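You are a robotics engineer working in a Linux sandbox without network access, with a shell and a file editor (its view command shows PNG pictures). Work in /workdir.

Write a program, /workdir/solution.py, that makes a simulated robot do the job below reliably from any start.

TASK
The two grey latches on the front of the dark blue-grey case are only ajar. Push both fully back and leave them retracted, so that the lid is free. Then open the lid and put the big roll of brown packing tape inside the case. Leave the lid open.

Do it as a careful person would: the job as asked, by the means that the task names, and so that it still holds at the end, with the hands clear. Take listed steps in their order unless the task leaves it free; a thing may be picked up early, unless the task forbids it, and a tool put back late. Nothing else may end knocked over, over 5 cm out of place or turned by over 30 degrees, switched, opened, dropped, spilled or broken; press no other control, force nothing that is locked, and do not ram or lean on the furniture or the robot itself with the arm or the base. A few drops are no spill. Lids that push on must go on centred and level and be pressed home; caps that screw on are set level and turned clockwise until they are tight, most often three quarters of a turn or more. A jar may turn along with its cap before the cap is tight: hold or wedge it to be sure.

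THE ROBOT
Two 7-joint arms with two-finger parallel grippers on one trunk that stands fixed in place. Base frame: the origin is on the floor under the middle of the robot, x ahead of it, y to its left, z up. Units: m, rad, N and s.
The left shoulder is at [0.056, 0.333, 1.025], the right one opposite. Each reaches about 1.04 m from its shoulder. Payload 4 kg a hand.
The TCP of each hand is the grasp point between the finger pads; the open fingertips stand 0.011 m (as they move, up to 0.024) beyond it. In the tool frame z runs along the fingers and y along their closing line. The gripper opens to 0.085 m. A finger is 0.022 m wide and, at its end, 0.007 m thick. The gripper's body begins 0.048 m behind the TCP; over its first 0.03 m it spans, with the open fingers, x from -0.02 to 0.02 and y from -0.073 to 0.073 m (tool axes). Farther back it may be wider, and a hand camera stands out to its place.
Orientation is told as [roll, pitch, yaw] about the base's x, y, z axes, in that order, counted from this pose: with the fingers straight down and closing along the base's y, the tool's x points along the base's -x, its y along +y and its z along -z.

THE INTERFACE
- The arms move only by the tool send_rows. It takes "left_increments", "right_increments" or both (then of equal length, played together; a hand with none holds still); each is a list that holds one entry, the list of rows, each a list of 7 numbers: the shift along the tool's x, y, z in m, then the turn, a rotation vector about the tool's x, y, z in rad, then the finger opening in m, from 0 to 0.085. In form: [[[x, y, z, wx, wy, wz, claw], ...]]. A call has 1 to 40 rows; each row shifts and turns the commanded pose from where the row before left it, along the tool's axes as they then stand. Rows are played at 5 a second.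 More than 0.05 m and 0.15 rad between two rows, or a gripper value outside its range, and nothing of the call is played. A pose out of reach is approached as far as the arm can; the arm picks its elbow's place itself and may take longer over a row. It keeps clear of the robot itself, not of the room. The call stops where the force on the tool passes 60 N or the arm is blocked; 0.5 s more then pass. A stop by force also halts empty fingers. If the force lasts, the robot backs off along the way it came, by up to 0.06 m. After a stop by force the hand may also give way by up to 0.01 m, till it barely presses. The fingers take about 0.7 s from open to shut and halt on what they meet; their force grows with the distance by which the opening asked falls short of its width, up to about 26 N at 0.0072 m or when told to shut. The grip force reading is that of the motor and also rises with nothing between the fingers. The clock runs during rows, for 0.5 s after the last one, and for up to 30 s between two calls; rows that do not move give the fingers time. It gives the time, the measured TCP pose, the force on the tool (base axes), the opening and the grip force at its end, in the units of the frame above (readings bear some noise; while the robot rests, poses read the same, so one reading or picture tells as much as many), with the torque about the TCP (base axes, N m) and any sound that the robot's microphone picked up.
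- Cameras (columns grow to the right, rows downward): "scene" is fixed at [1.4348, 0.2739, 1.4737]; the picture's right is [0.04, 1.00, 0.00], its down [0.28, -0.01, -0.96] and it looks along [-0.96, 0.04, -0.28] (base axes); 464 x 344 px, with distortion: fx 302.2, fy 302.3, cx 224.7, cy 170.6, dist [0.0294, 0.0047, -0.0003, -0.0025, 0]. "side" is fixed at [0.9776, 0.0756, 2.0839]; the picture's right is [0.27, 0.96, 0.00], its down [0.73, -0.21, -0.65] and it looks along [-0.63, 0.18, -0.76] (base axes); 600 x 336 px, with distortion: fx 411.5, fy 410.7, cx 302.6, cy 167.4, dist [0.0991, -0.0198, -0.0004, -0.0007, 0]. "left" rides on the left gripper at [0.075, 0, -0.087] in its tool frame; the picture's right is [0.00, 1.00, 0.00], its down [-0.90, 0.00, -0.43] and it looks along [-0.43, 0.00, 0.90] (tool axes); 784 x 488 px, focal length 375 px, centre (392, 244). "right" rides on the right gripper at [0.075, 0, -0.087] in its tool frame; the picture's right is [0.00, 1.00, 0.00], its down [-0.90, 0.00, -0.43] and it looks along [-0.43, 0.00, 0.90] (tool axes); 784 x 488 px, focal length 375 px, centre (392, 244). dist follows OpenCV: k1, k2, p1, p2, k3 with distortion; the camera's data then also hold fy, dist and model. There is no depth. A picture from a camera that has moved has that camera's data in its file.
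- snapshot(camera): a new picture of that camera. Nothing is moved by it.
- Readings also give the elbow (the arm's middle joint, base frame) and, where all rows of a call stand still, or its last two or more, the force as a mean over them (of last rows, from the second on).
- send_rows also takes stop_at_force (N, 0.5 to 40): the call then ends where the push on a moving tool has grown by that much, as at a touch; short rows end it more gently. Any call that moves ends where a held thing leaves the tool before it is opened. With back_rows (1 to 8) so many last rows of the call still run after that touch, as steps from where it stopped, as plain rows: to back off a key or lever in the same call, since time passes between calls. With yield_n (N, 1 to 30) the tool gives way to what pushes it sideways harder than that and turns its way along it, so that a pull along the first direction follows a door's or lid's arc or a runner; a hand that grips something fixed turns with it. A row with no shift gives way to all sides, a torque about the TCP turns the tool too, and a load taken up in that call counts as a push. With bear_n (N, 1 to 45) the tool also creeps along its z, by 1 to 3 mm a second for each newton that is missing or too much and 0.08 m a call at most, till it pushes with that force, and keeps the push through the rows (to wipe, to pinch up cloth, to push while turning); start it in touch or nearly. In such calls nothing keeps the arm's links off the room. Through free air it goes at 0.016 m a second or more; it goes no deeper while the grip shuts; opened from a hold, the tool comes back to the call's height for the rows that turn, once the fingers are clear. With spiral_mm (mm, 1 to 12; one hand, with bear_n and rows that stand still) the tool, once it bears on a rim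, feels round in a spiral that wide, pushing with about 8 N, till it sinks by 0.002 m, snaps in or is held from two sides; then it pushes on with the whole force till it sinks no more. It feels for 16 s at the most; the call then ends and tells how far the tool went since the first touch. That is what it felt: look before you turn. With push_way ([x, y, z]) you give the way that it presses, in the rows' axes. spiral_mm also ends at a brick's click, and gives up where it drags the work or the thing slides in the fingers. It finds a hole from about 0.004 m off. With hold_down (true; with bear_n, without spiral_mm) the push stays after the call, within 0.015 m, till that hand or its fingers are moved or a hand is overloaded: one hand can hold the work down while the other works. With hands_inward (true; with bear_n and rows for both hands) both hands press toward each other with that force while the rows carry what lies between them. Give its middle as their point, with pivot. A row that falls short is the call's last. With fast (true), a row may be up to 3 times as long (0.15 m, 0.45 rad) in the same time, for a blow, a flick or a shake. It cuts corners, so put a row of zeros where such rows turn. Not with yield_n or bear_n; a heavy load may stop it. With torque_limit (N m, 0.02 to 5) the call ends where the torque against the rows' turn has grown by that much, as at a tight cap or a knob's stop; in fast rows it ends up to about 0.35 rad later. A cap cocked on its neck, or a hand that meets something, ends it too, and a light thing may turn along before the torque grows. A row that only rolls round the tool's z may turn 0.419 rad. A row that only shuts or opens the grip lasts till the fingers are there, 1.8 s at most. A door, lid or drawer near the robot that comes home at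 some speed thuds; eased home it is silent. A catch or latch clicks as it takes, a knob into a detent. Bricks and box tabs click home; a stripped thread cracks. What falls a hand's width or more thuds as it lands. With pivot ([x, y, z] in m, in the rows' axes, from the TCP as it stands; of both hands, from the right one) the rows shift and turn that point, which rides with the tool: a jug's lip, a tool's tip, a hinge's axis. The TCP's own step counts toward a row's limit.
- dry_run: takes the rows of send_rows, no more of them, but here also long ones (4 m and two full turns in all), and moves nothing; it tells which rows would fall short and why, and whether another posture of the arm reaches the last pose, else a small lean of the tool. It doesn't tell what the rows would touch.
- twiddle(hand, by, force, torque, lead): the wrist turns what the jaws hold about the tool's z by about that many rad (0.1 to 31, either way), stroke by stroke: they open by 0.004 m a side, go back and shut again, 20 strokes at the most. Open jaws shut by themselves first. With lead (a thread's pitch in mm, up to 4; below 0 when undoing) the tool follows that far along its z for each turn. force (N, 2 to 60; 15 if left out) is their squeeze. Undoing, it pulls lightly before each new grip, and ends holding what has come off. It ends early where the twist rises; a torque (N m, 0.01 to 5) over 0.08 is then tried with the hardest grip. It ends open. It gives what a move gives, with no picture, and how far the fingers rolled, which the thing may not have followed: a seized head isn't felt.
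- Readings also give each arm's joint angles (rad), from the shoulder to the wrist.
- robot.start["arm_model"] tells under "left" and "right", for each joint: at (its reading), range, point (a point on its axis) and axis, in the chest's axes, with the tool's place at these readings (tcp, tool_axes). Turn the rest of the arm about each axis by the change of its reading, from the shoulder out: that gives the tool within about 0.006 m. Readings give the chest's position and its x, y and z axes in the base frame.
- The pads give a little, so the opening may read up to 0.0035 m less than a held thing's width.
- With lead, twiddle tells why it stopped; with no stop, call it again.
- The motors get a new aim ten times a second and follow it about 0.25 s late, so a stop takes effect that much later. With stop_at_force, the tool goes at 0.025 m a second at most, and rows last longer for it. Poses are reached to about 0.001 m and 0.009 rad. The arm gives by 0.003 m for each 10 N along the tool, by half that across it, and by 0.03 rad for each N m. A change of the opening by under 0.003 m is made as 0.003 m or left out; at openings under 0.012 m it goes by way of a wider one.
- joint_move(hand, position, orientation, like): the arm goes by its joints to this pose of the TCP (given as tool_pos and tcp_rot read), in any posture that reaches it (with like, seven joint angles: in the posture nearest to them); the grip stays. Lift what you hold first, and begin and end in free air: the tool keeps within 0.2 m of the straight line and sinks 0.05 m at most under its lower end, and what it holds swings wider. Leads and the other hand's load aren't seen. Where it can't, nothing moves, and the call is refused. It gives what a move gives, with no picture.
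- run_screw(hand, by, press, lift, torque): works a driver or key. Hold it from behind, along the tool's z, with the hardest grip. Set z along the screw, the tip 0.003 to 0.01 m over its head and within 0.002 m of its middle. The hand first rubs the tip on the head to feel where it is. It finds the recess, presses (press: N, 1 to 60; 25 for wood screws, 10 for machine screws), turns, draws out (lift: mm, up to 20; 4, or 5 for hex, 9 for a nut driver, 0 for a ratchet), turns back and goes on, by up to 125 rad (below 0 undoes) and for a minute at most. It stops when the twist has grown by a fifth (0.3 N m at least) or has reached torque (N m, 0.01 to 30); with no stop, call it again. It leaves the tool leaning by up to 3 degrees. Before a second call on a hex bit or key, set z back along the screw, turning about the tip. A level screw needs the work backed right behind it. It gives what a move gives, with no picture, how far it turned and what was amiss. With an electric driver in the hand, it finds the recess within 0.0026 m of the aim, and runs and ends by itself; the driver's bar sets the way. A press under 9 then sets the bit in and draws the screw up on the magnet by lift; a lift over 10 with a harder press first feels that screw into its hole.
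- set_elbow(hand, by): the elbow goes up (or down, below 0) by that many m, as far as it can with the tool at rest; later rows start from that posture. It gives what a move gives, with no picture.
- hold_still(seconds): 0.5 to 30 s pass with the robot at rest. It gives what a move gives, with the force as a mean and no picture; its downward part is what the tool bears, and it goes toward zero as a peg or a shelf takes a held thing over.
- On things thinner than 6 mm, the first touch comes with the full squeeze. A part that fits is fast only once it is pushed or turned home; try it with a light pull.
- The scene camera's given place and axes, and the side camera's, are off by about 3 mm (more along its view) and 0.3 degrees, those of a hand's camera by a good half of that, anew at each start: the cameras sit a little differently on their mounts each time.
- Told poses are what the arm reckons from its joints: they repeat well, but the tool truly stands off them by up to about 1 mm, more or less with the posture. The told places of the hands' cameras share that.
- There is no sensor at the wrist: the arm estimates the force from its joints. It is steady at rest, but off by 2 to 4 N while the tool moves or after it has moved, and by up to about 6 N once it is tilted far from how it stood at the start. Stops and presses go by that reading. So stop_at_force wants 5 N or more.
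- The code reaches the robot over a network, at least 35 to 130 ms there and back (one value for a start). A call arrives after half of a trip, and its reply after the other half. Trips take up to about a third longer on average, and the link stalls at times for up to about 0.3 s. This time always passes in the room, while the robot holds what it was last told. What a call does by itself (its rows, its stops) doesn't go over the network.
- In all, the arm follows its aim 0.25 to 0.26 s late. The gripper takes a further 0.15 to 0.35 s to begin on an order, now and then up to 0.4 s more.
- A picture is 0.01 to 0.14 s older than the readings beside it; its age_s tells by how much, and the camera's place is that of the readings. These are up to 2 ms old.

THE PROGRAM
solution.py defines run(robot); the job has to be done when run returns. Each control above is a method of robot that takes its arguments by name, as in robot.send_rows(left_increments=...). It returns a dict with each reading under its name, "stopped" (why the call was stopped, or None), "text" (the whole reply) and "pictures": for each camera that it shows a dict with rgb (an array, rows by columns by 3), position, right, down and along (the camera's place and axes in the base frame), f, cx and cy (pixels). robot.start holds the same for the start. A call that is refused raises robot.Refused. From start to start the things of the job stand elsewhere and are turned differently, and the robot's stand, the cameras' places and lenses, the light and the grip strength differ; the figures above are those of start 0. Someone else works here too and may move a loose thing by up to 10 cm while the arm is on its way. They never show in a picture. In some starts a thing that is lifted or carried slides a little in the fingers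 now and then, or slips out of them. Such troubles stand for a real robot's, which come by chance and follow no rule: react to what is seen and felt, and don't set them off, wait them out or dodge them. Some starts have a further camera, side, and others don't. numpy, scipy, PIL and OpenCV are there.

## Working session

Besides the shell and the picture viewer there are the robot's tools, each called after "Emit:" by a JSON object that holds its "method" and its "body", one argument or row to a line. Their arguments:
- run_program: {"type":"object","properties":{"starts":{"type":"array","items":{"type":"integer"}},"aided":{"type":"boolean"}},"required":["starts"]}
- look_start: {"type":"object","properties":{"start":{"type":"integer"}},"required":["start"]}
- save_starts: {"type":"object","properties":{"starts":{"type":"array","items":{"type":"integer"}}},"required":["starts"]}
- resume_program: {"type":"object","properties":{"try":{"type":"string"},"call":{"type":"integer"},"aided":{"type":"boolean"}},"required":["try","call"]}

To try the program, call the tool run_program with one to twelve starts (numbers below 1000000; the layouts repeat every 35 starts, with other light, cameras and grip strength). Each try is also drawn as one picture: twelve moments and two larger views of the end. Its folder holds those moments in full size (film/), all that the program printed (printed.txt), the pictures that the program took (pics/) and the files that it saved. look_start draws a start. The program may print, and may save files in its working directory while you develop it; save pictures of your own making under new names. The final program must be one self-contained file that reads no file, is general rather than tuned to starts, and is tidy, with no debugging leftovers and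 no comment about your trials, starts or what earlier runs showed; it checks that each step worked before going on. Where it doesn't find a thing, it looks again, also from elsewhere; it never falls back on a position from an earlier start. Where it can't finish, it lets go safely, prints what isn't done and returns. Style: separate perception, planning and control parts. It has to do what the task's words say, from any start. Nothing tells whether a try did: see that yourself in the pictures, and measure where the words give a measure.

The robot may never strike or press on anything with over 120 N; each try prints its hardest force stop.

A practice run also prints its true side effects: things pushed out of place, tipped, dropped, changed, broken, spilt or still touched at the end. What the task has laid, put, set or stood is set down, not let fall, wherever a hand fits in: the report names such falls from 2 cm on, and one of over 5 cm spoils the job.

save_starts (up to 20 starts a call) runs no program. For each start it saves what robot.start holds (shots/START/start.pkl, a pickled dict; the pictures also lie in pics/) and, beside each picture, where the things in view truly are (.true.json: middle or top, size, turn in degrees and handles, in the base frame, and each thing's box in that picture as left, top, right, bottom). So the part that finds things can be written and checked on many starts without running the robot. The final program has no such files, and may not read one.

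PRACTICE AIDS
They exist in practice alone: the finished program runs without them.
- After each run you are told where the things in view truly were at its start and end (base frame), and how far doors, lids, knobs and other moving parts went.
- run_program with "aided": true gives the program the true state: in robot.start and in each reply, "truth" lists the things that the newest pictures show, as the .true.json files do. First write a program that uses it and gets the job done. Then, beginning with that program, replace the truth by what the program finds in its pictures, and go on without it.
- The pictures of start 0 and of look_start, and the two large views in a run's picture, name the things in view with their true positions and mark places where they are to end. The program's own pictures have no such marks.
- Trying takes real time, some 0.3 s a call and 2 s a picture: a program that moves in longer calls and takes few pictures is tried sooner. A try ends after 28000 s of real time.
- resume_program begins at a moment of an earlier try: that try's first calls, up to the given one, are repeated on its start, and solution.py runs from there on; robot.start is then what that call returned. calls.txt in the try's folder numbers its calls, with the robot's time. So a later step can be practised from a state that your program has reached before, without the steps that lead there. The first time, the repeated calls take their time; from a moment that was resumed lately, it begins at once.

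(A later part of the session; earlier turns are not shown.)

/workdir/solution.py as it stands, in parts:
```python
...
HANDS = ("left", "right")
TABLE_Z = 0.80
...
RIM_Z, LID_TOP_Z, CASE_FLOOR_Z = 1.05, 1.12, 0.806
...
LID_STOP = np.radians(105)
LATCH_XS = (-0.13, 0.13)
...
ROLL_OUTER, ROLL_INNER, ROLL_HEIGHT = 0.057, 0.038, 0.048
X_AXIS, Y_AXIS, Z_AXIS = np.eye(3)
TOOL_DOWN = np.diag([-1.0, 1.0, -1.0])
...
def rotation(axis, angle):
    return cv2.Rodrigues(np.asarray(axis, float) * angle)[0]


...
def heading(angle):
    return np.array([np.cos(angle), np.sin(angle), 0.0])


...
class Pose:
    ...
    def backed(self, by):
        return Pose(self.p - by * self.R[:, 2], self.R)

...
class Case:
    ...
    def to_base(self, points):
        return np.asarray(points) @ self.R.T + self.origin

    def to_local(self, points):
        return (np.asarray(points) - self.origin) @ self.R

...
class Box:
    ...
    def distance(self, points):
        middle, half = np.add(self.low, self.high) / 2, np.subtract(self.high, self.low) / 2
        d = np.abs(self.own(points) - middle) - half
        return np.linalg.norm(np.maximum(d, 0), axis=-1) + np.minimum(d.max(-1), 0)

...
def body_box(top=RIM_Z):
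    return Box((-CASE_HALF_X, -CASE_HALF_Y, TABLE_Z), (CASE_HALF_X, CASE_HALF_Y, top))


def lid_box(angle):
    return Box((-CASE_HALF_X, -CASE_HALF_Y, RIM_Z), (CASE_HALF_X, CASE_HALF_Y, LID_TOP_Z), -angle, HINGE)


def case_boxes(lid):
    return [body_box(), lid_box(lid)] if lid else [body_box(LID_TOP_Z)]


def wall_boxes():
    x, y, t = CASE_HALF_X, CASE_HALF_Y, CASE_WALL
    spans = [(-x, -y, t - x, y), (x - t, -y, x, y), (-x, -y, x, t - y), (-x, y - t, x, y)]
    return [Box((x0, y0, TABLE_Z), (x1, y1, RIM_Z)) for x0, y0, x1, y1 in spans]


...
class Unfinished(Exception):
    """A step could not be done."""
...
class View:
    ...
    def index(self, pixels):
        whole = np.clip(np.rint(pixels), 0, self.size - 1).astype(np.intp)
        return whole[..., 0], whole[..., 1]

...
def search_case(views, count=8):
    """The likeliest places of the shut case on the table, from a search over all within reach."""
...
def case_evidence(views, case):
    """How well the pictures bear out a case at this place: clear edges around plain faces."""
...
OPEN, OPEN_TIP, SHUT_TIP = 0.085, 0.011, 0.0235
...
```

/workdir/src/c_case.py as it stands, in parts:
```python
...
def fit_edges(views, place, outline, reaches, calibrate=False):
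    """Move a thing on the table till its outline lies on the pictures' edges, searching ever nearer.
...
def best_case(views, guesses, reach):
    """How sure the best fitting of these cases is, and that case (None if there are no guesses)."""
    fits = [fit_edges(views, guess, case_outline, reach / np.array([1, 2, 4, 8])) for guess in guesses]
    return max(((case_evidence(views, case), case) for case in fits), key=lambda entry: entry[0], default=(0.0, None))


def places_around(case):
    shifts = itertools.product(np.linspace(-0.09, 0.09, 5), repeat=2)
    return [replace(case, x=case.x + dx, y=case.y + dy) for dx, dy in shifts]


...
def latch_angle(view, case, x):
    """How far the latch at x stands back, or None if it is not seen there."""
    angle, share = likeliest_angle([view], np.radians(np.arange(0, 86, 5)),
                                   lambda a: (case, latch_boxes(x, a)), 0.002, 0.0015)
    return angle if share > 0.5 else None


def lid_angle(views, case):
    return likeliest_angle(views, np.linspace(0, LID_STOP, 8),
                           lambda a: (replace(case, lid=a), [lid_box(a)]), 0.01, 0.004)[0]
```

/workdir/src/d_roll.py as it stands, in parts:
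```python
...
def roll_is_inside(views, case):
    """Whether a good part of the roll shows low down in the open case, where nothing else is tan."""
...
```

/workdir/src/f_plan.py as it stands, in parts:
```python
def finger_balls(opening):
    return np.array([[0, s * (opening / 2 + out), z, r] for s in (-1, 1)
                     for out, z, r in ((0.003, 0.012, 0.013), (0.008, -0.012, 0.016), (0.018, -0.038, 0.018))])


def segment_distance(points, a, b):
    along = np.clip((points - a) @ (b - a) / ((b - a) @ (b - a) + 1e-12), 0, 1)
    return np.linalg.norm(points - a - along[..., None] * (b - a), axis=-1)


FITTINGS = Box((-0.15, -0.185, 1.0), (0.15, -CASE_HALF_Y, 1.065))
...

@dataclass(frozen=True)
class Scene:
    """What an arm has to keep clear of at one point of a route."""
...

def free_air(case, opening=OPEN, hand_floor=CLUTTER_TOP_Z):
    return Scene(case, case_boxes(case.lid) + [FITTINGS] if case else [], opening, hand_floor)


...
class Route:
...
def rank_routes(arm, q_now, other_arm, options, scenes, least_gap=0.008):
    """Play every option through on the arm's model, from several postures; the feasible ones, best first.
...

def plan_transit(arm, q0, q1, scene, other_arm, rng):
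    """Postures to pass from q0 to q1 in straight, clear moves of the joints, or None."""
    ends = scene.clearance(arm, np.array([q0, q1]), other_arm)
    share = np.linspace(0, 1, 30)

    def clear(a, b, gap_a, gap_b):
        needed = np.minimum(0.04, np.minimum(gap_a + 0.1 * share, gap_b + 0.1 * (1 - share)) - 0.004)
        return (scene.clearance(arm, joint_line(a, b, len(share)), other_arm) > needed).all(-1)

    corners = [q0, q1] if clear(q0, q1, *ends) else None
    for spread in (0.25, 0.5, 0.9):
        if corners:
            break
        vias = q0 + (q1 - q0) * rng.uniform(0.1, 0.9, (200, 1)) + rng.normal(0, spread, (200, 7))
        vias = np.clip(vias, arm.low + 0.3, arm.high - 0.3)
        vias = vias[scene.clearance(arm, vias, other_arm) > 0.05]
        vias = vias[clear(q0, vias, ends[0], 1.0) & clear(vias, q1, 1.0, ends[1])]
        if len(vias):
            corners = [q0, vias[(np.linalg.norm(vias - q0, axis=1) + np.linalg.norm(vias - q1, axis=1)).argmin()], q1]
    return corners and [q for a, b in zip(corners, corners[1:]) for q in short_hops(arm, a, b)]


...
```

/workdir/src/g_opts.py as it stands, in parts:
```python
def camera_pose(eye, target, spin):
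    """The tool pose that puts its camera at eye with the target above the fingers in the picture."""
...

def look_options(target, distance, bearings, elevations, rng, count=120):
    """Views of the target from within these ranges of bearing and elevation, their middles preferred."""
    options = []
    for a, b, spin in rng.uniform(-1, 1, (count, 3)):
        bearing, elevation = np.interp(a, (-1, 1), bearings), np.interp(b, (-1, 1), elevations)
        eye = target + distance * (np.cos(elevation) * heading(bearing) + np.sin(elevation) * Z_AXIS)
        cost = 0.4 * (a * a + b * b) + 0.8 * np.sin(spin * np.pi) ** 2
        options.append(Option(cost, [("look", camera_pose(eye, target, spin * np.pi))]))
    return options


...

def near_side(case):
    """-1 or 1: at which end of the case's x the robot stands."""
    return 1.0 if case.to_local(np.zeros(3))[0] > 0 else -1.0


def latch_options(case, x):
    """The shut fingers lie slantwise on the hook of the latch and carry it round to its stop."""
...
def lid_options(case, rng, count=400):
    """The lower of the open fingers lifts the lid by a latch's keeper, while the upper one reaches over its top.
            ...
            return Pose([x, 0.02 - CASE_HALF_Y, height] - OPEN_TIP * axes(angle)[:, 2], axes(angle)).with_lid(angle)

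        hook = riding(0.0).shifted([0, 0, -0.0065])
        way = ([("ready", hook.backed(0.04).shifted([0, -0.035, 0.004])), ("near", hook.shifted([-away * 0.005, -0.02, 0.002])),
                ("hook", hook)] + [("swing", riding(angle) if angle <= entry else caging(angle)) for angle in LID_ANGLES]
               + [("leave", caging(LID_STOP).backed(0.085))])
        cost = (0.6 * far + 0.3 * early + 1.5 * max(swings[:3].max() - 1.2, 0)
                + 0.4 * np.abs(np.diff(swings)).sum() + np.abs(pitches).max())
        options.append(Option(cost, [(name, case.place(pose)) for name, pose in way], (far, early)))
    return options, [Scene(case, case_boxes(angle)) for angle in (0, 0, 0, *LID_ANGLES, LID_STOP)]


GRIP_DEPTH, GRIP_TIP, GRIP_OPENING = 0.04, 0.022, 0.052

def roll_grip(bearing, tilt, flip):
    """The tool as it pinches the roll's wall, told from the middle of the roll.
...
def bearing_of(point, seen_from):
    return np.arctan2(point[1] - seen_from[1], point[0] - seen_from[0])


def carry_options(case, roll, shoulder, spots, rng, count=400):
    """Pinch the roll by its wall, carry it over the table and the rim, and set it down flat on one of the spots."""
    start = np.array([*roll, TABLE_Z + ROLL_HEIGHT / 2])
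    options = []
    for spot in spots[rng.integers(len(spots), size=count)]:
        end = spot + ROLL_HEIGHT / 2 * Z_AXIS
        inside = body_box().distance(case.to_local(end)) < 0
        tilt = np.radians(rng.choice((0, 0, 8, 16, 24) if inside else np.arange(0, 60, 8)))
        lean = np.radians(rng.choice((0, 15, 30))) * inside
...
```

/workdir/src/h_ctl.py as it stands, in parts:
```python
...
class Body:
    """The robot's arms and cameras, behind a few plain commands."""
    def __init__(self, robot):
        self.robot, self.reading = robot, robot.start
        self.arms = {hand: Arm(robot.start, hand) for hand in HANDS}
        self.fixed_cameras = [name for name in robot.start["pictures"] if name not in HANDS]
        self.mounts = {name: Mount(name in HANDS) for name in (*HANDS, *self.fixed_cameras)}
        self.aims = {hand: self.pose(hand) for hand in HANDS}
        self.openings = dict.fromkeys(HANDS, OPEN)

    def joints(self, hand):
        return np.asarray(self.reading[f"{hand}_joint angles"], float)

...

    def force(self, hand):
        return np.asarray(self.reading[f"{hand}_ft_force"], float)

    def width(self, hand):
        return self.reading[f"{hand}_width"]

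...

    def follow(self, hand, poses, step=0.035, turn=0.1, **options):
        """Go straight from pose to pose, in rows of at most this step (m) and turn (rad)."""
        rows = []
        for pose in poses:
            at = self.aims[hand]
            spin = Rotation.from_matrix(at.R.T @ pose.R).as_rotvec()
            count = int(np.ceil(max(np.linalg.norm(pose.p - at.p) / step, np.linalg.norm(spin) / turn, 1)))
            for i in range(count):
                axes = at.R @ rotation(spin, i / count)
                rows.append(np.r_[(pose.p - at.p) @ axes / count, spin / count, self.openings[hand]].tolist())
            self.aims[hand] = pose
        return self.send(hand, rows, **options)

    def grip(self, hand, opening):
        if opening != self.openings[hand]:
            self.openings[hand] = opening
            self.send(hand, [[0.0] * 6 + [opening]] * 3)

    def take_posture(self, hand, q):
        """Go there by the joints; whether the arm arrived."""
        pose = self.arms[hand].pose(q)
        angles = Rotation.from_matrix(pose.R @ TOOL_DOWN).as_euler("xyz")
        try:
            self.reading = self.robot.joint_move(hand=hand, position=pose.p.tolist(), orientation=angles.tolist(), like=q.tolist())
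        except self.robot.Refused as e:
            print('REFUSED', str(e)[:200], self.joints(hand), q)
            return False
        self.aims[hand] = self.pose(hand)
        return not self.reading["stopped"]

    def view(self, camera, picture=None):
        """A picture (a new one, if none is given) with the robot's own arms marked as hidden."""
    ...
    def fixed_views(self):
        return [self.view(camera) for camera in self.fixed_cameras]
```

View /workdir/v/a.png

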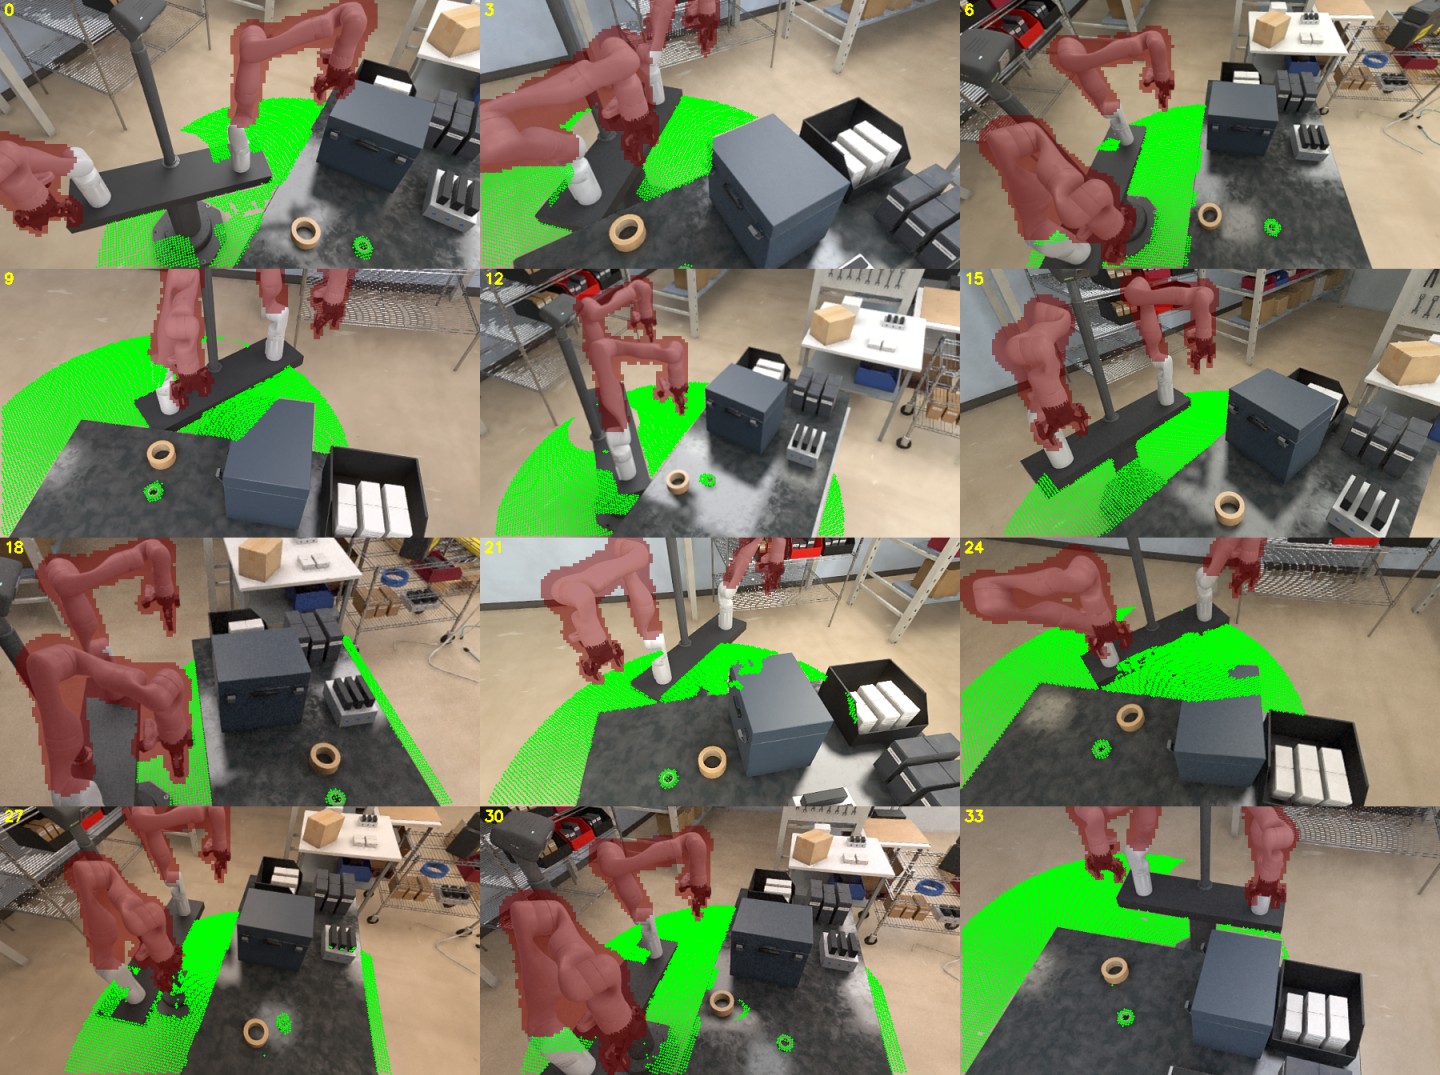

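```bash
cd /workdir && python3 - <<'E'
s=open('src/g_opts.py').read()
a=s.index('def carry_options')
s=s[:a]+'''def nearness(clutter, points, margin):
    """From 0 to 1: how far into the margin around these points the clutter comes."""
    gaps = np.linalg.norm(clutter[:, None, :2] - np.asarray(points)[:, :2], axis=-1)
    return max(1 - gaps.min(initial=margin) / margin, 0.0)


def carry_options(case, roll, shoulder, spots, clutter, rng, count=400):
    """Pinch the roll by its wall, carry it over the table and the rim, and set it down flat on one of the spots."""
    start = roll.origin
    clutter = clutter[np.linalg.norm(clutter - start, axis=1) < 0.2]
    options = []
    for spot in spots[rng.integers(len(spots), size=count)]:
        end = spot + ROLL_HEIGHT / 2 * Z_AXIS
        inside = body_box().distance(case.to_local(end)) < 0
        tilt = np.radians(rng.choice((0, 0, 8, 16, 24) if inside else np.arange(0, 60, 8)))
        lean = np.radians(rng.choice((0, 15, 30))) * inside
        aside, turn = rng.normal(0, (0.5 if tilt else 2.0, 0.4))
        grip = roll_grip(bearing_of(start, shoulder) + aside, tilt, rng.choice((-1, 1), 2))
        turn += (bearing_of(end, shoulder) - bearing_of(start, shoulder) + np.pi) % (2 * np.pi) - np.pi

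        def held(middle, turned=0.0, leaned=0.0):
            R = rotation(heading(bearing_of(middle, shoulder) - np.pi / 2), leaned) @ rotation(Z_AXIS, turned * turn)
            return Pose(middle + R @ grip.p, R @ grip.R)

        top = RIM_Z + 0.03 + ROLL_HEIGHT / 2 + ROLL_OUTER * np.sin(lean) if inside else start[2] + 0.1
        x, y, _ = case.to_local(start)
        out = case.to_base([x, min(y, -0.27), start[2] + 0.06])
        before = case.to_base([(x + case.to_local(end)[0]) / 2, -0.27, top]) if inside else out
        lowering = [held(np.array([*end[:2], z]), 1, share * lean)
                    for z, share in ((top, 1), ((top + end[2]) / 2 + 0.01, 0.3), (end[2] + 0.04, 0), (end[2] - 0.012, 0))]
        way = [("ready", held(start).backed(0.13)), ("near", held(start).backed(0.05)), ("grasp", held(start)),
               ("lift", held(start + 0.025 * Z_AXIS)), ("carry", held(out)), ("carry", held(before, 0.5 * inside, lean)),
               *zip(("over", "lower", "lower", "set"), lowering)]
        fingers = start + grip.p + finger_balls(GRIP_OPENING)[:, :3] @ grip.R.T
        camera_beyond = grip.R[:, 0] @ case.R[:, 0] * -near_side(case)
        cost = (2.0 * tilt + 0.8 * lean + 0.1 * abs(turn) + 0.25 * max(camera_beyond, 0)
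                + 4.0 * nearness(clutter, fingers[fingers[:, 2] < TABLE_Z + 0.045], 0.035))
        options.append(Option(cost, way))
    boxes = wall_boxes() + [lid_box(case.lid), FITTINGS]
    return options, [Scene(case, boxes, GRIP_OPENING, TABLE_Z - 0.03)] * len(options[0].way)


def spots_inside(case):
    return case.to_base([[x, y, CASE_FLOOR_Z] for x in np.linspace(-0.085, 0.085, 7) for y in np.linspace(-0.045, 0.045, 5)])


def spots_in_front(case, roll, clutter):
    """Bare spots on the table before the case to which the roll could be brought, the nearest to the case first."""
    spots = case.to_base([[x, y, TABLE_Z] for y in (-0.28, -0.33, -0.38, -0.43) for x in (0, -0.05, 0.05, -0.1, 0.1)])
    return [spot for spot in spots if not nearness(clutter, [spot], 0.1) and np.linalg.norm(spot - roll.origin) > 0.06]
'''
s=s.replace(", (far, early)))","))")
open('src/g_opts.py','w').write(s)

s=open('src/f_plan.py').read()
a=s.index('def free_air'); b=s.index('@dataclass(frozen=True)\nclass Route')
s=s[:a]+'''def free_air(case, opening=OPEN):
    """The scene for moves that are to touch nothing. A case that is not found yet may stand anywhere."""
    if case is None:
        return Scene(None, [], opening, LID_TOP_Z + 0.02)
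    return Scene(case, case_boxes(case.lid) + [FITTINGS], opening)


@dataclass(frozen=True)
class Option:
    """One way to do a step: named waypoints in the base frame, and how little it is liked."""
    cost: float
    way: list                        # of (name, Pose)


'''+s[b:]
s=s.replace('''def plan_transit(arm, q0, q1, scene, other_arm, rng):''','''def plan_transit(arm, q0, q1, scene, other_arm, rng, detour=False):''')
s=s.replace("corners = [q0, q1] if clear(q0, q1, *ends) else None","corners = [q0, q1] if not detour and clear(q0, q1, *ends) else None")
open('src/f_plan.py','w').write(s)

s=open('src/g_opts.py').read()
a=s.index('def look_options'); b=s.index('def near_side')
s=s[:a]+'''def look_options(case, target, distance, bearings, elevations, rng, count=120):
    """Views of the target from within these ranges of bearing and elevation, their middles preferred."""
    options = []
    for a, b, spin in rng.uniform(-1, 1, (count, 3)):
        bearing, elevation = np.interp(a, (-1, 1), bearings), np.interp(b, (-1, 1), elevations)
        eye = target + distance * (np.cos(elevation) * heading(bearing) + np.sin(elevation) * Z_AXIS)
        cost = 0.4 * (a * a + b * b) + 0.8 * np.sin(spin * np.pi) ** 2
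        options.append(Option(cost, [("ready", camera_pose(eye, target, spin * np.pi))]))
    return options, [free_air(case)]


def park_options(case, arm):
    """Places beside the shoulder, clear of the case however far its lid is open."""
    side = np.sign(arm.shoulder[1])
    options = [Option(0.02 * abs(bearing - 100), [("ready", Pose(spot, rotation(Z_AXIS, yaw) @ TOOL_DOWN))])
               for bearing in (70, 100, 130) for yaw in np.radians(np.arange(0, 360, 45))
               for spot in [arm.shoulder + 0.3 * heading(side * np.radians(bearing)) + 0.2 * Z_AXIS]]
    scene = free_air(case)
    return options, [replace(scene, boxes=scene.boxes + [lid_box(angle) for angle in np.linspace(0, LID_STOP, 6)])]


'''+s[b:]
open('src/g_opts.py','w').write(s)

s=open('src/h_ctl.py').read()
a=s.index('    def follow'); b=s.index('    def grip')
s=s[:a]+s[a:b]+s[b:]
s=s.replace('''        except self.robot.Refused as e:
            print('REFUSED', str(e)[:200], self.joints(hand), q)
            return False
''','''        except self.robot.Refused:
            return False
''').replace('''        return not self.reading["stopped"]

    def view''','''        return not self.reading["stopped"] and np.abs(self.joints(hand) - q).max() < 0.5

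    def view''')
s=s.replace('''    def force(self, hand):
        return np.asarray(self.reading[f"{hand}_ft_force"], float)

''','')
s+='''

class Trip:
    """A route under way. It knows how far along the tool is, so that it can go back as well as on."""

    def __init__(self, body, route):
        self.body, self.hand = body, route.hand
        self.names, self.poses = map(list, zip(*route.option.way))
        self.place = 0

    def correct(self, planned, found, names=None):
        """Move waypoints (all, if none are named) along with a thing that is not quite where it was planned for."""
        R = found.R @ planned.R.T
        for i, pose in enumerate(self.poses):
            if names is None or self.names[i] in names:
                self.poses[i] = Pose(found.origin + R @ (pose.p - planned.origin), R @ pose.R)

    def to(self, name, **options):
        """Go on, or back, to the last waypoint of this name; whether the tool got there unhindered."""
        goal = len(self.names) - 1 - self.names[::-1].index(name)
        way = 1 if goal >= self.place else -1
        order = [i for i in range(len(self.poses))[::way] if way * self.place < way * i <= way * goal] or [goal]
        corners = [self.body.aims[self.hand].p] + [self.poses[i].p for i in order]
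        arrived = self.body.follow(self.hand, [self.poses[i] for i in order], **options)
        if arrived:
            self.place = goal
        else:
            gaps = [segment_distance(self.body.pose(self.hand).p, a, b) for a, b in zip(corners, corners[1:])]
            self.place = order[np.argmin(gaps)] - way / 2
        return arrived


def other(hand):
    return HANDS[1 - HANDS.index(hand)]


class Pilot:
    """Chooses routes and brings an arm to their start, with the other arm parked out of the way."""

    def __init__(self, body, rng):
        self.body, self.rng = body, rng

    def capsules(self, hand, q=None):
        return self.body.arms[hand].capsules(self.body.joints(hand) if q is None else q)

    def parking(self, hand, case):
        """The posture in which the arm waits."""
        arm, q = self.body.arms[hand], self.body.joints(hand)
        routes = rank_routes(arm, q, [], *park_options(case, arm), least_gap=0.02)
        return routes[0].start if routes else q

    def travel(self, hand, q, case):
        """Take the arm through free air to this posture, by a detour if the first way fails."""
        for attempt in range(4):
            scene = free_air(case, self.body.width(hand))
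            hops = plan_transit(self.body.arms[hand], self.body.joints(hand), q, scene,
                                self.capsules(other(hand)), self.rng, detour=attempt > 0)
            if hops and all(self.body.take_posture(hand, hop) for hop in hops):
                return True
        return False

    def park(self, hand, case):
        q = self.parking(hand, case)
        there = np.linalg.norm(self.body.arms[hand].pose(q).p - self.body.pose(hand).p) < 0.03
        return there or self.travel(hand, q, case)

    def park_both(self, case):
        waiting = [hand for hand in HANDS if not self.park(hand, case)]
        return all([self.park(hand, case) for hand in waiting])

    def routes(self, make, case, hands=HANDS, rounds=1, least_gap=0.008):
        """The feasible routes among the options that make(arm) draws, best first; it draws on while there are none."""
        parked = {hand: self.capsules(other(hand), self.parking(other(hand), case)) for hand in hands}
        found = []
        for drawn in range(4 * rounds):
            if found and drawn >= rounds:
                break
            gap = least_gap if drawn < 2 * rounds else least_gap / 2
            for hand in hands:
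                arm = self.body.arms[hand]
                found += rank_routes(arm, self.body.joints(hand), parked[hand], *make(arm), gap)
        return sorted(found, key=lambda route: route.cost)

    def begin(self, routes, case, opening=OPEN):
        """The trip along the best of the routes whose start can be reached, or None."""
        for route in routes[:6]:
            if self.park(other(route.hand), case) or self.park_both(case):
                self.body.grip(route.hand, opening)
                trip = Trip(self.body, route)
                if self.travel(route.hand, route.start, case) and trip.to("ready"):
                    return trip
        return None
'''
open('src/h_ctl.py','w').write(s)
E
cat > src/i_job.py <<'E'


# ======================================================================================
# The task
# ======================================================================================

TRIES = 4
CASE_SURE = 0.4
LATCH_RETRACTED = np.radians(72)
LID_OPEN = np.radians(85)
WALL_WIDTHS = (0.012, 0.028)


class Job:
    def __init__(self, robot):
        self.rng = np.random.default_rng(0)
        self.body = Body(robot)
        self.pilot = Pilot(self.body, self.rng)
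        self.case = None
        self.case_views = [self.body.view(*item) for item in robot.start["pictures"].items()]

    # ---- looking

    def look(self, target, distance, bearings, elevations, hands=HANDS):
        """A view of the target from a hand's camera, or None if no arm can bring it there."""
        routes = self.pilot.routes(lambda arm: look_options(self.case, target, distance, bearings, elevations, self.rng),
                                   self.case, hands, least_gap=0.03)
        trip = self.pilot.begin(routes, self.case)
        return trip and self.body.view(trip.hand)

    def look_down(self, target):
        bearing = bearing_of(np.zeros(3), target)
        return self.look(target, 0.52, (bearing - 1.5, bearing + 1.5), (0.8, 1.5))

    def look_at_front(self):
        bearing = self.case.yaw - np.pi / 2 + 0.45 * near_side(self.case)
        return self.look(self.case.to_base([0, -0.1, 1.03]), 0.45, (bearing - 0.55, bearing + 0.55), (0.35, 0.85))

    def ever_wider(self, views, targets):
        """Sets of pictures to search: these, then new ones with the arms parked, then looks down on the targets."""
        yield views
        self.pilot.park_both(self.case)
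        fixed = self.body.fixed_views()
        yield fixed
        for target in targets:
            view = self.look_down(target)
            if view:
                yield [view]

    # ---- the case

    def find_case(self):
        """Search the table for the case, and tell its front by the latches."""
        targets = [0.7 * heading(bearing) + 0.95 * Z_AXIS for bearing in np.radians([0, 50, -50, 90, -90])]
        for views in self.ever_wider(self.case_views, targets):
            sureness, case = best_case(views, search_case(views), 0.024)
            if sureness < CASE_SURE:
                continue
            roll = find_roll(views, case)
            sides = [case, replace(case, yaw=case.yaw + np.pi)]
            for self.case in sorted(sides, key=lambda side: side.to_local(roll.origin if roll else np.zeros(3))[1]):
                self.case_views = list(views)
                if self.measure_case():
                    return
            self.case = None
        raise Unfinished("the case was not found")

    def measure_case(self):
        """Measure the case from nearby; whether a latch shows where the front is taken to be."""
        view = self.look_at_front()
        if not view:
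            return False
        self.refine_case(view, (0.03, 0.02, 0.01, 0.005, 0.003))
        return any(latch_angle(view, self.case, x) is not None for x in LATCH_XS)

    def refine_case(self, view, reaches=(0.006, 0.004, 0.003)):
        self.case_views.append(view)
        self.case = fit_edges(self.case_views, self.case, case_outline, reaches, calibrate=True)

    def follow_case(self, views):
        """Take the lid's angle and, if it has been moved, the case's place from new pictures; whether it has been."""
        known = replace(self.case, lid=lid_angle(views, self.case))
        sureness = case_evidence(views, known)
        if sureness < CASE_SURE + 0.12:
            guesses = [replace(place, lid=lid) for place in places_around(known) for lid in (0.0, LID_STOP)]
            better, case = best_case(views, guesses, 0.032)
            if better > max(sureness + 0.08, CASE_SURE) and np.linalg.norm(case.origin - known.origin) > 0.008:
                self.case, self.case_views = case, list(views)
                return True
        if known.lid != self.case.lid:
            self.case, self.case_views = known, list(views)
        return False

    def measure_case_anew(self):
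        """After a step that failed: forget the earlier pictures, since the case may have slid."""
        self.case_views = self.body.fixed_views()
        self.follow_case(self.case_views)
        self.measure_case()

    # ---- the latches

    def retract_latches(self):
        for x in LATCH_XS:
            self.repeat(lambda: self.push_latch(x), "a latch is not pushed fully back")

    def repeat(self, step, complaint):
        for _ in range(TRIES):
            if step():
                return
            self.measure_case_anew()
        raise Unfinished(complaint)

    def push_latch(self, x):
        """Push the latch at x back, unless it is; whether it is seen retracted afterwards."""
        planned = self.case
        trip = self.pilot.begin(self.pilot.routes(lambda arm: latch_options(planned, x), planned), planned, 0.0)
        if not trip:
            return False
        view = self.body.view(trip.hand)
        self.refine_case(view)
        angle = latch_angle(view, self.case, x)
        if angle is not None and angle < LATCH_RETRACTED:
            trip.correct(planned, self.case)
            if not (trip.to("above") and trip.to("push", step=0.004) and trip.to("leave")):
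                trip.to("ready")
            view = self.body.view(trip.hand)
            self.refine_case(view)
            angle = latch_angle(view, self.case, x)
        return angle is not None and angle >= LATCH_RETRACTED

    # ---- the lid

    def open_lid(self):
        self.repeat(self.lift_lid, "the lid is not open")

    def lift_lid(self):
        """Swing the lid over to its stop, unless it is open; whether it is seen open afterwards."""
        if self.case.lid < LID_OPEN:
            routes = self.pilot.routes(lambda arm: lid_options(self.case, self.rng), self.case, rounds=3)
            trip = self.pilot.begin(routes, self.case)
            if not trip or self.follow_case([self.body.view(trip.hand)] + self.body.fixed_views()):
                return False
            swung_over = trip.to("near") and trip.to("hook", step=0.005) and trip.to("swing", step=0.012, turn=0.05)
            trip.to("leave" if swung_over else "ready", step=0.012, turn=0.05)
            self.follow_case([self.body.view(trip.hand)] + self.body.fixed_views())
        return self.case.lid >= LID_OPEN

    # ---- the roll

    def stow_roll(self):
        views = []
        for _ in range(3 * TRIES):
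            roll, views = self.find_roll(views)
            if roll is None:
                return
            views = self.move_roll(roll, clutter(views, self.case, roll))
        raise Unfinished("the roll is not in the case")

    def find_roll(self, views):
        """The roll on the table, or None if it is in the case, and the pictures that show it."""
        places = [(0, 0), (0, -0.4), (-0.35, -0.2), (0.35, -0.2), (0, -0.8), (0, 0.35)]
        targets = self.case.to_base([[x, y, TABLE_Z] for x, y in places])
        for views in self.ever_wider(views + self.body.fixed_views(), targets):
            if roll_is_inside(views, self.case):
                return None, views
            roll = find_roll(views, self.case)
            if roll:
                return roll, views
        raise Unfinished("the roll was not found")

    def carry_routes(self, roll, spots, clutter, rounds):
        return self.pilot.routes(lambda arm: carry_options(self.case, roll, arm.shoulder, np.array(spots), clutter, self.rng),
                                 self.case, rounds=rounds)

    def move_roll(self, roll, clutter):
        """Bring the roll into the case or, where no arm can do that in one go, nearer to it.

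        Gives the last picture that the hand took with the roll at rest."""
        routes = self.carry_routes(roll, spots_inside(self.case), clutter, 2)
        spots = spots_in_front(self.case, roll, clutter)
        while spots and not routes:
            routes, spots = self.carry_routes(roll, spots[:5], clutter, 1), spots[5:]
        trip = self.pilot.begin(routes, self.case, GRIP_OPENING)
        if not trip:
            raise Unfinished("the roll is out of reach")
        if not self.pick_up(trip, roll):
            self.body.grip(trip.hand, GRIP_OPENING)
            trip.to("ready")
            return [self.body.view(trip.hand)]
        return self.carry(trip)

    def holds_roll(self, hand):
        return WALL_WIDTHS[0] < self.body.width(hand) < WALL_WIDTHS[1]

    def pick_up(self, trip, roll):
        """Close in on the roll by sight and pinch its wall; whether the fingers hold it."""
        for name in ("near", "grasp"):
            seen = find_roll([self.body.view(trip.hand)], self.case, near=roll)
            if not seen or np.linalg.norm(seen.origin - roll.origin) > 0.018:
                return False
            trip.correct(roll, replace(seen, yaw=roll.yaw), ("ready", "near", "grasp", "lift"))
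            roll = replace(seen, yaw=roll.yaw)
            if not (trip.to("near") if name == "near" else trip.to("near") and trip.to("grasp", step=0.005, stop_at_force=15)):
                return False
        self.body.grip(trip.hand, 0.0)
        return self.holds_roll(trip.hand)

    def carry(self, trip):
        """Carry the roll and set it down; where the way is barred, put it back where it was."""
        hand, pace = trip.hand, dict(step=0.025, turn=0.08)
        arrived = (trip.to("lift", step=0.01) and trip.to("over", **pace) and self.holds_roll(hand)
                   and not self.follow_case(self.body.fixed_views()) and trip.to("lower", **pace))
        if not self.holds_roll(hand):
            self.body.grip(hand, GRIP_OPENING)
            trip.to("over", **pace)
            return []
        if arrived:
            trip.to("set", step=0.003, stop_at_force=8)
        else:
            trip.to("lift", **pace)
            trip.to("grasp", step=0.003, stop_at_force=8)
        self.body.grip(hand, RELEASE_OPENING)
        trip.to("lower" if arrived else "near", **pace)
        view = self.body.view(hand)
        trip.to("over" if arrived else "ready", **pace)
        return [view]

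    # ---- the whole

    def do(self):
        self.find_case()
        self.retract_latches()
        self.open_lid()
        self.stow_roll()


def run(robot):
    job = Job(robot)
    try:
        job.do()
        print("Done: both latches are retracted, the lid is open and the roll is in the case.")
    except Unfinished as trouble:
        print(f"Not done: {trouble}.")
    job.pilot.park_both(job.case)
E
sed -i 's/GRIP_DEPTH, GRIP_TIP, GRIP_OPENING = 0.04, 0.022, 0.052/GRIP_DEPTH, GRIP_TIP, GRIP_OPENING, RELEASE_OPENING = 0.04, 0.022, 0.052, 0.042/' src/g_opts.py
cat > dev_trace.py <<'E'


# ---- development tracing
import time as _time, pickle as _pickle
np.set_printoptions(precision=3, suppress=True, linewidth=200)
_LOG=[]
def _wrap(cls, name, show):
    f = getattr(cls, name)
    def g(self, *a, **k):
        r = f(self, *a, **k)
        m = show(self, a, k, r)
        if m: print(m)
        return r
    setattr(cls, name, g)
def _heard(b): return [l for l in b.reading['text'].split('\n') if 'heard' in l]
def _to(s, a, k, r):
    b = s.body; e = (b.pose(s.hand).p - b.aims[s.hand].p) * 1e3
    if not r or _heard(b) or (np.abs(e).max() > 3 and a[0]!='push'):
        return '  t%.0f to %s %s place %s err %s F %s w %.3f %s %s' % (b.reading['t'], a[0], r, s.place, e.round(0), b.reading[s.hand + '_ft_force'], b.width(s.hand), (b.reading['stopped'] or '')[:50], _heard(b)) + ('' if r or b.reading['stopped'] else b.reading['text'][-400:])
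_wrap(Trip, 'to', _to)
_wrap(Body, 'take_posture', lambda s, a, k, r: None if r else '  HOP %s failed want %s have %s %s' % (a[0], a[1], s.joints(a[0]), s.reading['stopped']))
_wrap(Pilot, 'travel', lambda s, a, k, r: None if r else '  TRAVEL failed')
_wrap(Pilot, 'routes', lambda s, a, k, r: 't%.0f routes %d %s' % (s.body.reading['t'], len(r), r and (r[0].hand, r[0].option.way[-1][0], round(float(r[0].cost), 2), round(float(r[0].option.cost), 2))))
_c = lambda c: c and '(%.4f %.4f %.2f lid %.0f)' % (c.x, c.y, np.degrees(c.yaw), np.degrees(c.lid))
_wrap(Job, 'measure_case', lambda s, a, k, r: 'measure %s %s' % (r, _c(s.case)))
_wrap(Job, 'follow_case', lambda s, a, k, r: 'follow moved=%s %s ev %.2f' % (r, _c(s.case), case_evidence(a[0], s.case)))
_wrap(Job, 'push_latch', lambda s, a, k, r: 'latch %s %s' % (r, _c(s.case)))
_wrap(Job, 'find_roll', lambda s, a, k, r: 'roll %s' % (r[0] and r[0].origin))
_wrap(Job, 'pick_up', lambda s, a, k, r: 'pick %s w %.4f' % (r, s.body.width(a[0].hand)))
_run = run
def run(robot):
    jm = robot.joint_move
    class R:
        def __getattr__(s, n): return getattr(robot, n)
        def joint_move(s, **k):
            try: return jm(**k)
            except robot.Refused as e:
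                print('  REFUSED', str(e)[:300]); raise
    t = _time.process_time()
    _run(R())
    print('cpu %.0f' % (_time.process_time() - t))
E
cat > build.sh <<'E'
#!/bin/bash
cd /workdir; cat src/[a-z]*.py $1 > solution.py; python3 -c "import ast;ast.parse(open('solution.py').read())"; wc -l solution.py
E
chmod +x build.sh; ./build.sh dev_trace.py; python3 -m pyflakes solution.py 2>&1 | head
```

```text
1463 solution.py
python3.13: No module named pyflakes
```

Emit:
{"method": "run_program", "body": {
  "starts": [0,2]
}}

```text
start 0: the program ran to its end; ended at 154 s after 76 calls; force stops 0; side effects: none; picture: runs/017_start0/film.png
truly, at the start (base frame, m): left transit case latch middle [0.227, 0.685, 1.035], turned to 25.0 degrees (shut 0.0, open 80.0); right transit case latch middle [0.411, 0.869, 1.035], turned to 25.0 degrees (shut 0.0, open 80.0); transit case lid middle [0.211, 0.885, 1.102], turned to -0.0 degrees (shut 0.0, open 105.0); packing tape roll middle [0.503, 0.471, 0.824], turned -1.0 degrees; transit case middle [0.216, 0.88, 0.925], turned 45.0 degrees
truly, at the end (base frame, m): left transit case latch middle [0.229, 0.682, 1.016], turned to 80.0 degrees (shut 0.0, open 80.0); right transit case latch middle [0.413, 0.865, 1.016], turned to 80.0 degrees (shut 0.0, open 80.0); transit case lid middle [0.055, 1.041, 1.168], turned to 105.0 degrees (shut 0.0, open 105.0); packing tape roll middle [0.163, 0.9, 0.832], turned 26.0 degrees; transit case middle [0.215, 0.879, 0.925], turned 45.0 degrees
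truly, parts that move: left transit case latch turns from 0 (shut) to 80 (open) degrees: 25 at the start, 25 to 80 on the way, 80 at the end; right transit case latch turns from 0 (shut) to 80 (open) degrees: 25 at the start, 25 to 80 on the way, 80 at the end; transit case lid turns from 0 (shut) to 105 (open) degrees: -0 at the start, -0 to 105 on the way, 105 at the end
t0 routes 371 ('right', 'ready', 0.27, 0.08)
measure True (0.2112 0.8860 45.05 lid 0)
t14 routes 70 ('left', 'leave', 0.74, 0.52)
latch True (0.2111 0.8851 45.06 lid 0)
t42 routes 70 ('left', 'leave', 0.7, 0.63)
latch True (0.2117 0.8851 44.95 lid 0)
t54 routes 22 ('left', 'leave', 2.88, 1.42)
follow moved=False (0.2117 0.8851 44.95 lid 0) ev 0.58
follow moved=False (0.2117 0.8851 44.95 lid 105) ev 0.84
roll [0.503 0.472 0.824]
t90 routes 786 ('left', 'set', 0.63, 0.34)
pick False w 0.0525
roll [0.494 0.382 0.824]
t112 routes 943 ('left', 'set', 0.36, 0.26)
pick True w 0.0191
follow moved=False (0.2117 0.8851 44.95 lid 105) ev 0.80
  t146 to set False place 8.5 err [0. 0. 0.] F [0.1, 0.8, -0.1] w 0.019 stopped in row 18 (left hand): the force on the to []
roll None
Done: both latches are retracted, the lid is open and the roll is in the case.
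cpu 30

start 2: the program ran to its end; ended at 198 s after 88 calls; force stops 0; side effects: none; picture: runs/017_start2/film.png
truly, at the start (base frame, m): left transit case latch middle [0.578, 0.137, 1.035], turned to 25.0 degrees (shut 0.0, open 80.0); right transit case latch middle [0.838, 0.152, 1.035], turned to 25.0 degrees (shut 0.0, open 80.0); transit case lid middle [0.699, 0.296, 1.102], turned to -0.0 degrees (shut 0.0, open 105.0); packing tape roll middle [0.74, -0.327, 0.824], turned 153.0 degrees; transit case middle [0.699, 0.29, 0.925], turned 3.0 degrees
truly, at the end (base frame, m): left transit case latch middle [0.578, 0.133, 1.016], turned to 80.0 degrees (shut 0.0, open 80.0); right transit case latch middle [0.838, 0.149, 1.016], turned to 80.0 degrees (shut 0.0, open 80.0); transit case lid middle [0.686, 0.517, 1.168], turned to 105.0 degrees (shut 0.0, open 105.0); packing tape roll middle [0.669, 0.34, 0.832], turned -122.0 degrees; transit case middle [0.699, 0.29, 0.925], turned 3.0 degrees
truly, parts that move: left transit case latch turns from 0 (shut) to 80 (open) degrees: 25 at the start, 25 to 80 on the way, 80 at the end; right transit case latch turns from 0 (shut) to 80 (open) degrees: 25 at the start, 25 to 80 on the way, 80 at the end; transit case lid turns from 0 (shut) to 105 (open) degrees: -0 at the start, -0 to 105 on the way, 105 at the end
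t0 routes 386 ('right', 'ready', 0.3, 0.04)
measure True (0.6991 0.2958 3.24 lid 0)
t19 routes 139 ('right', 'leave', 0.79, 0.52)
latch True (0.6988 0.2981 3.44 lid 0)
t38 routes 35 ('right', 'leave', 1.28, 0.84)
latch True (0.6989 0.2977 3.36 lid 0)
t51 routes 1027 ('left', 'leave', 0.8, 0.04)
follow moved=False (0.6989 0.2977 3.36 lid 0) ev 0.51
follow moved=False (0.6989 0.2977 3.36 lid 105) ev 0.82
roll [ 0.74  -0.327  0.824]
t104 routes 0 []
t104 routes 879 ('right', 'set', 0.59, 0.02)
pick True w 0.0209
follow moved=False (0.6989 0.2977 3.36 lid 105) ev 0.80
  t143 to set False place 8.5 err [0. 0. 0.] F [0.4, -0.3, 1.1] w 0.021 stopped in row 17 (right hand): the force on the t []
roll [0.664 0.017 0.824]
t146 routes 197 ('left', 'set', 0.95, 0.59)
pick True w 0.0203
follow moved=False (0.6989 0.2977 3.36 lid 105) ev 0.79
  t186 to set False place 8.5 err [0. 0. 0.] F [1.0, -1.4, 0.2] w 0.020 stopped in row 17 (left hand): the force on the to []
roll None
Done: both latches are retracted, the lid is open and the roll is in the case.
cpu 41
```

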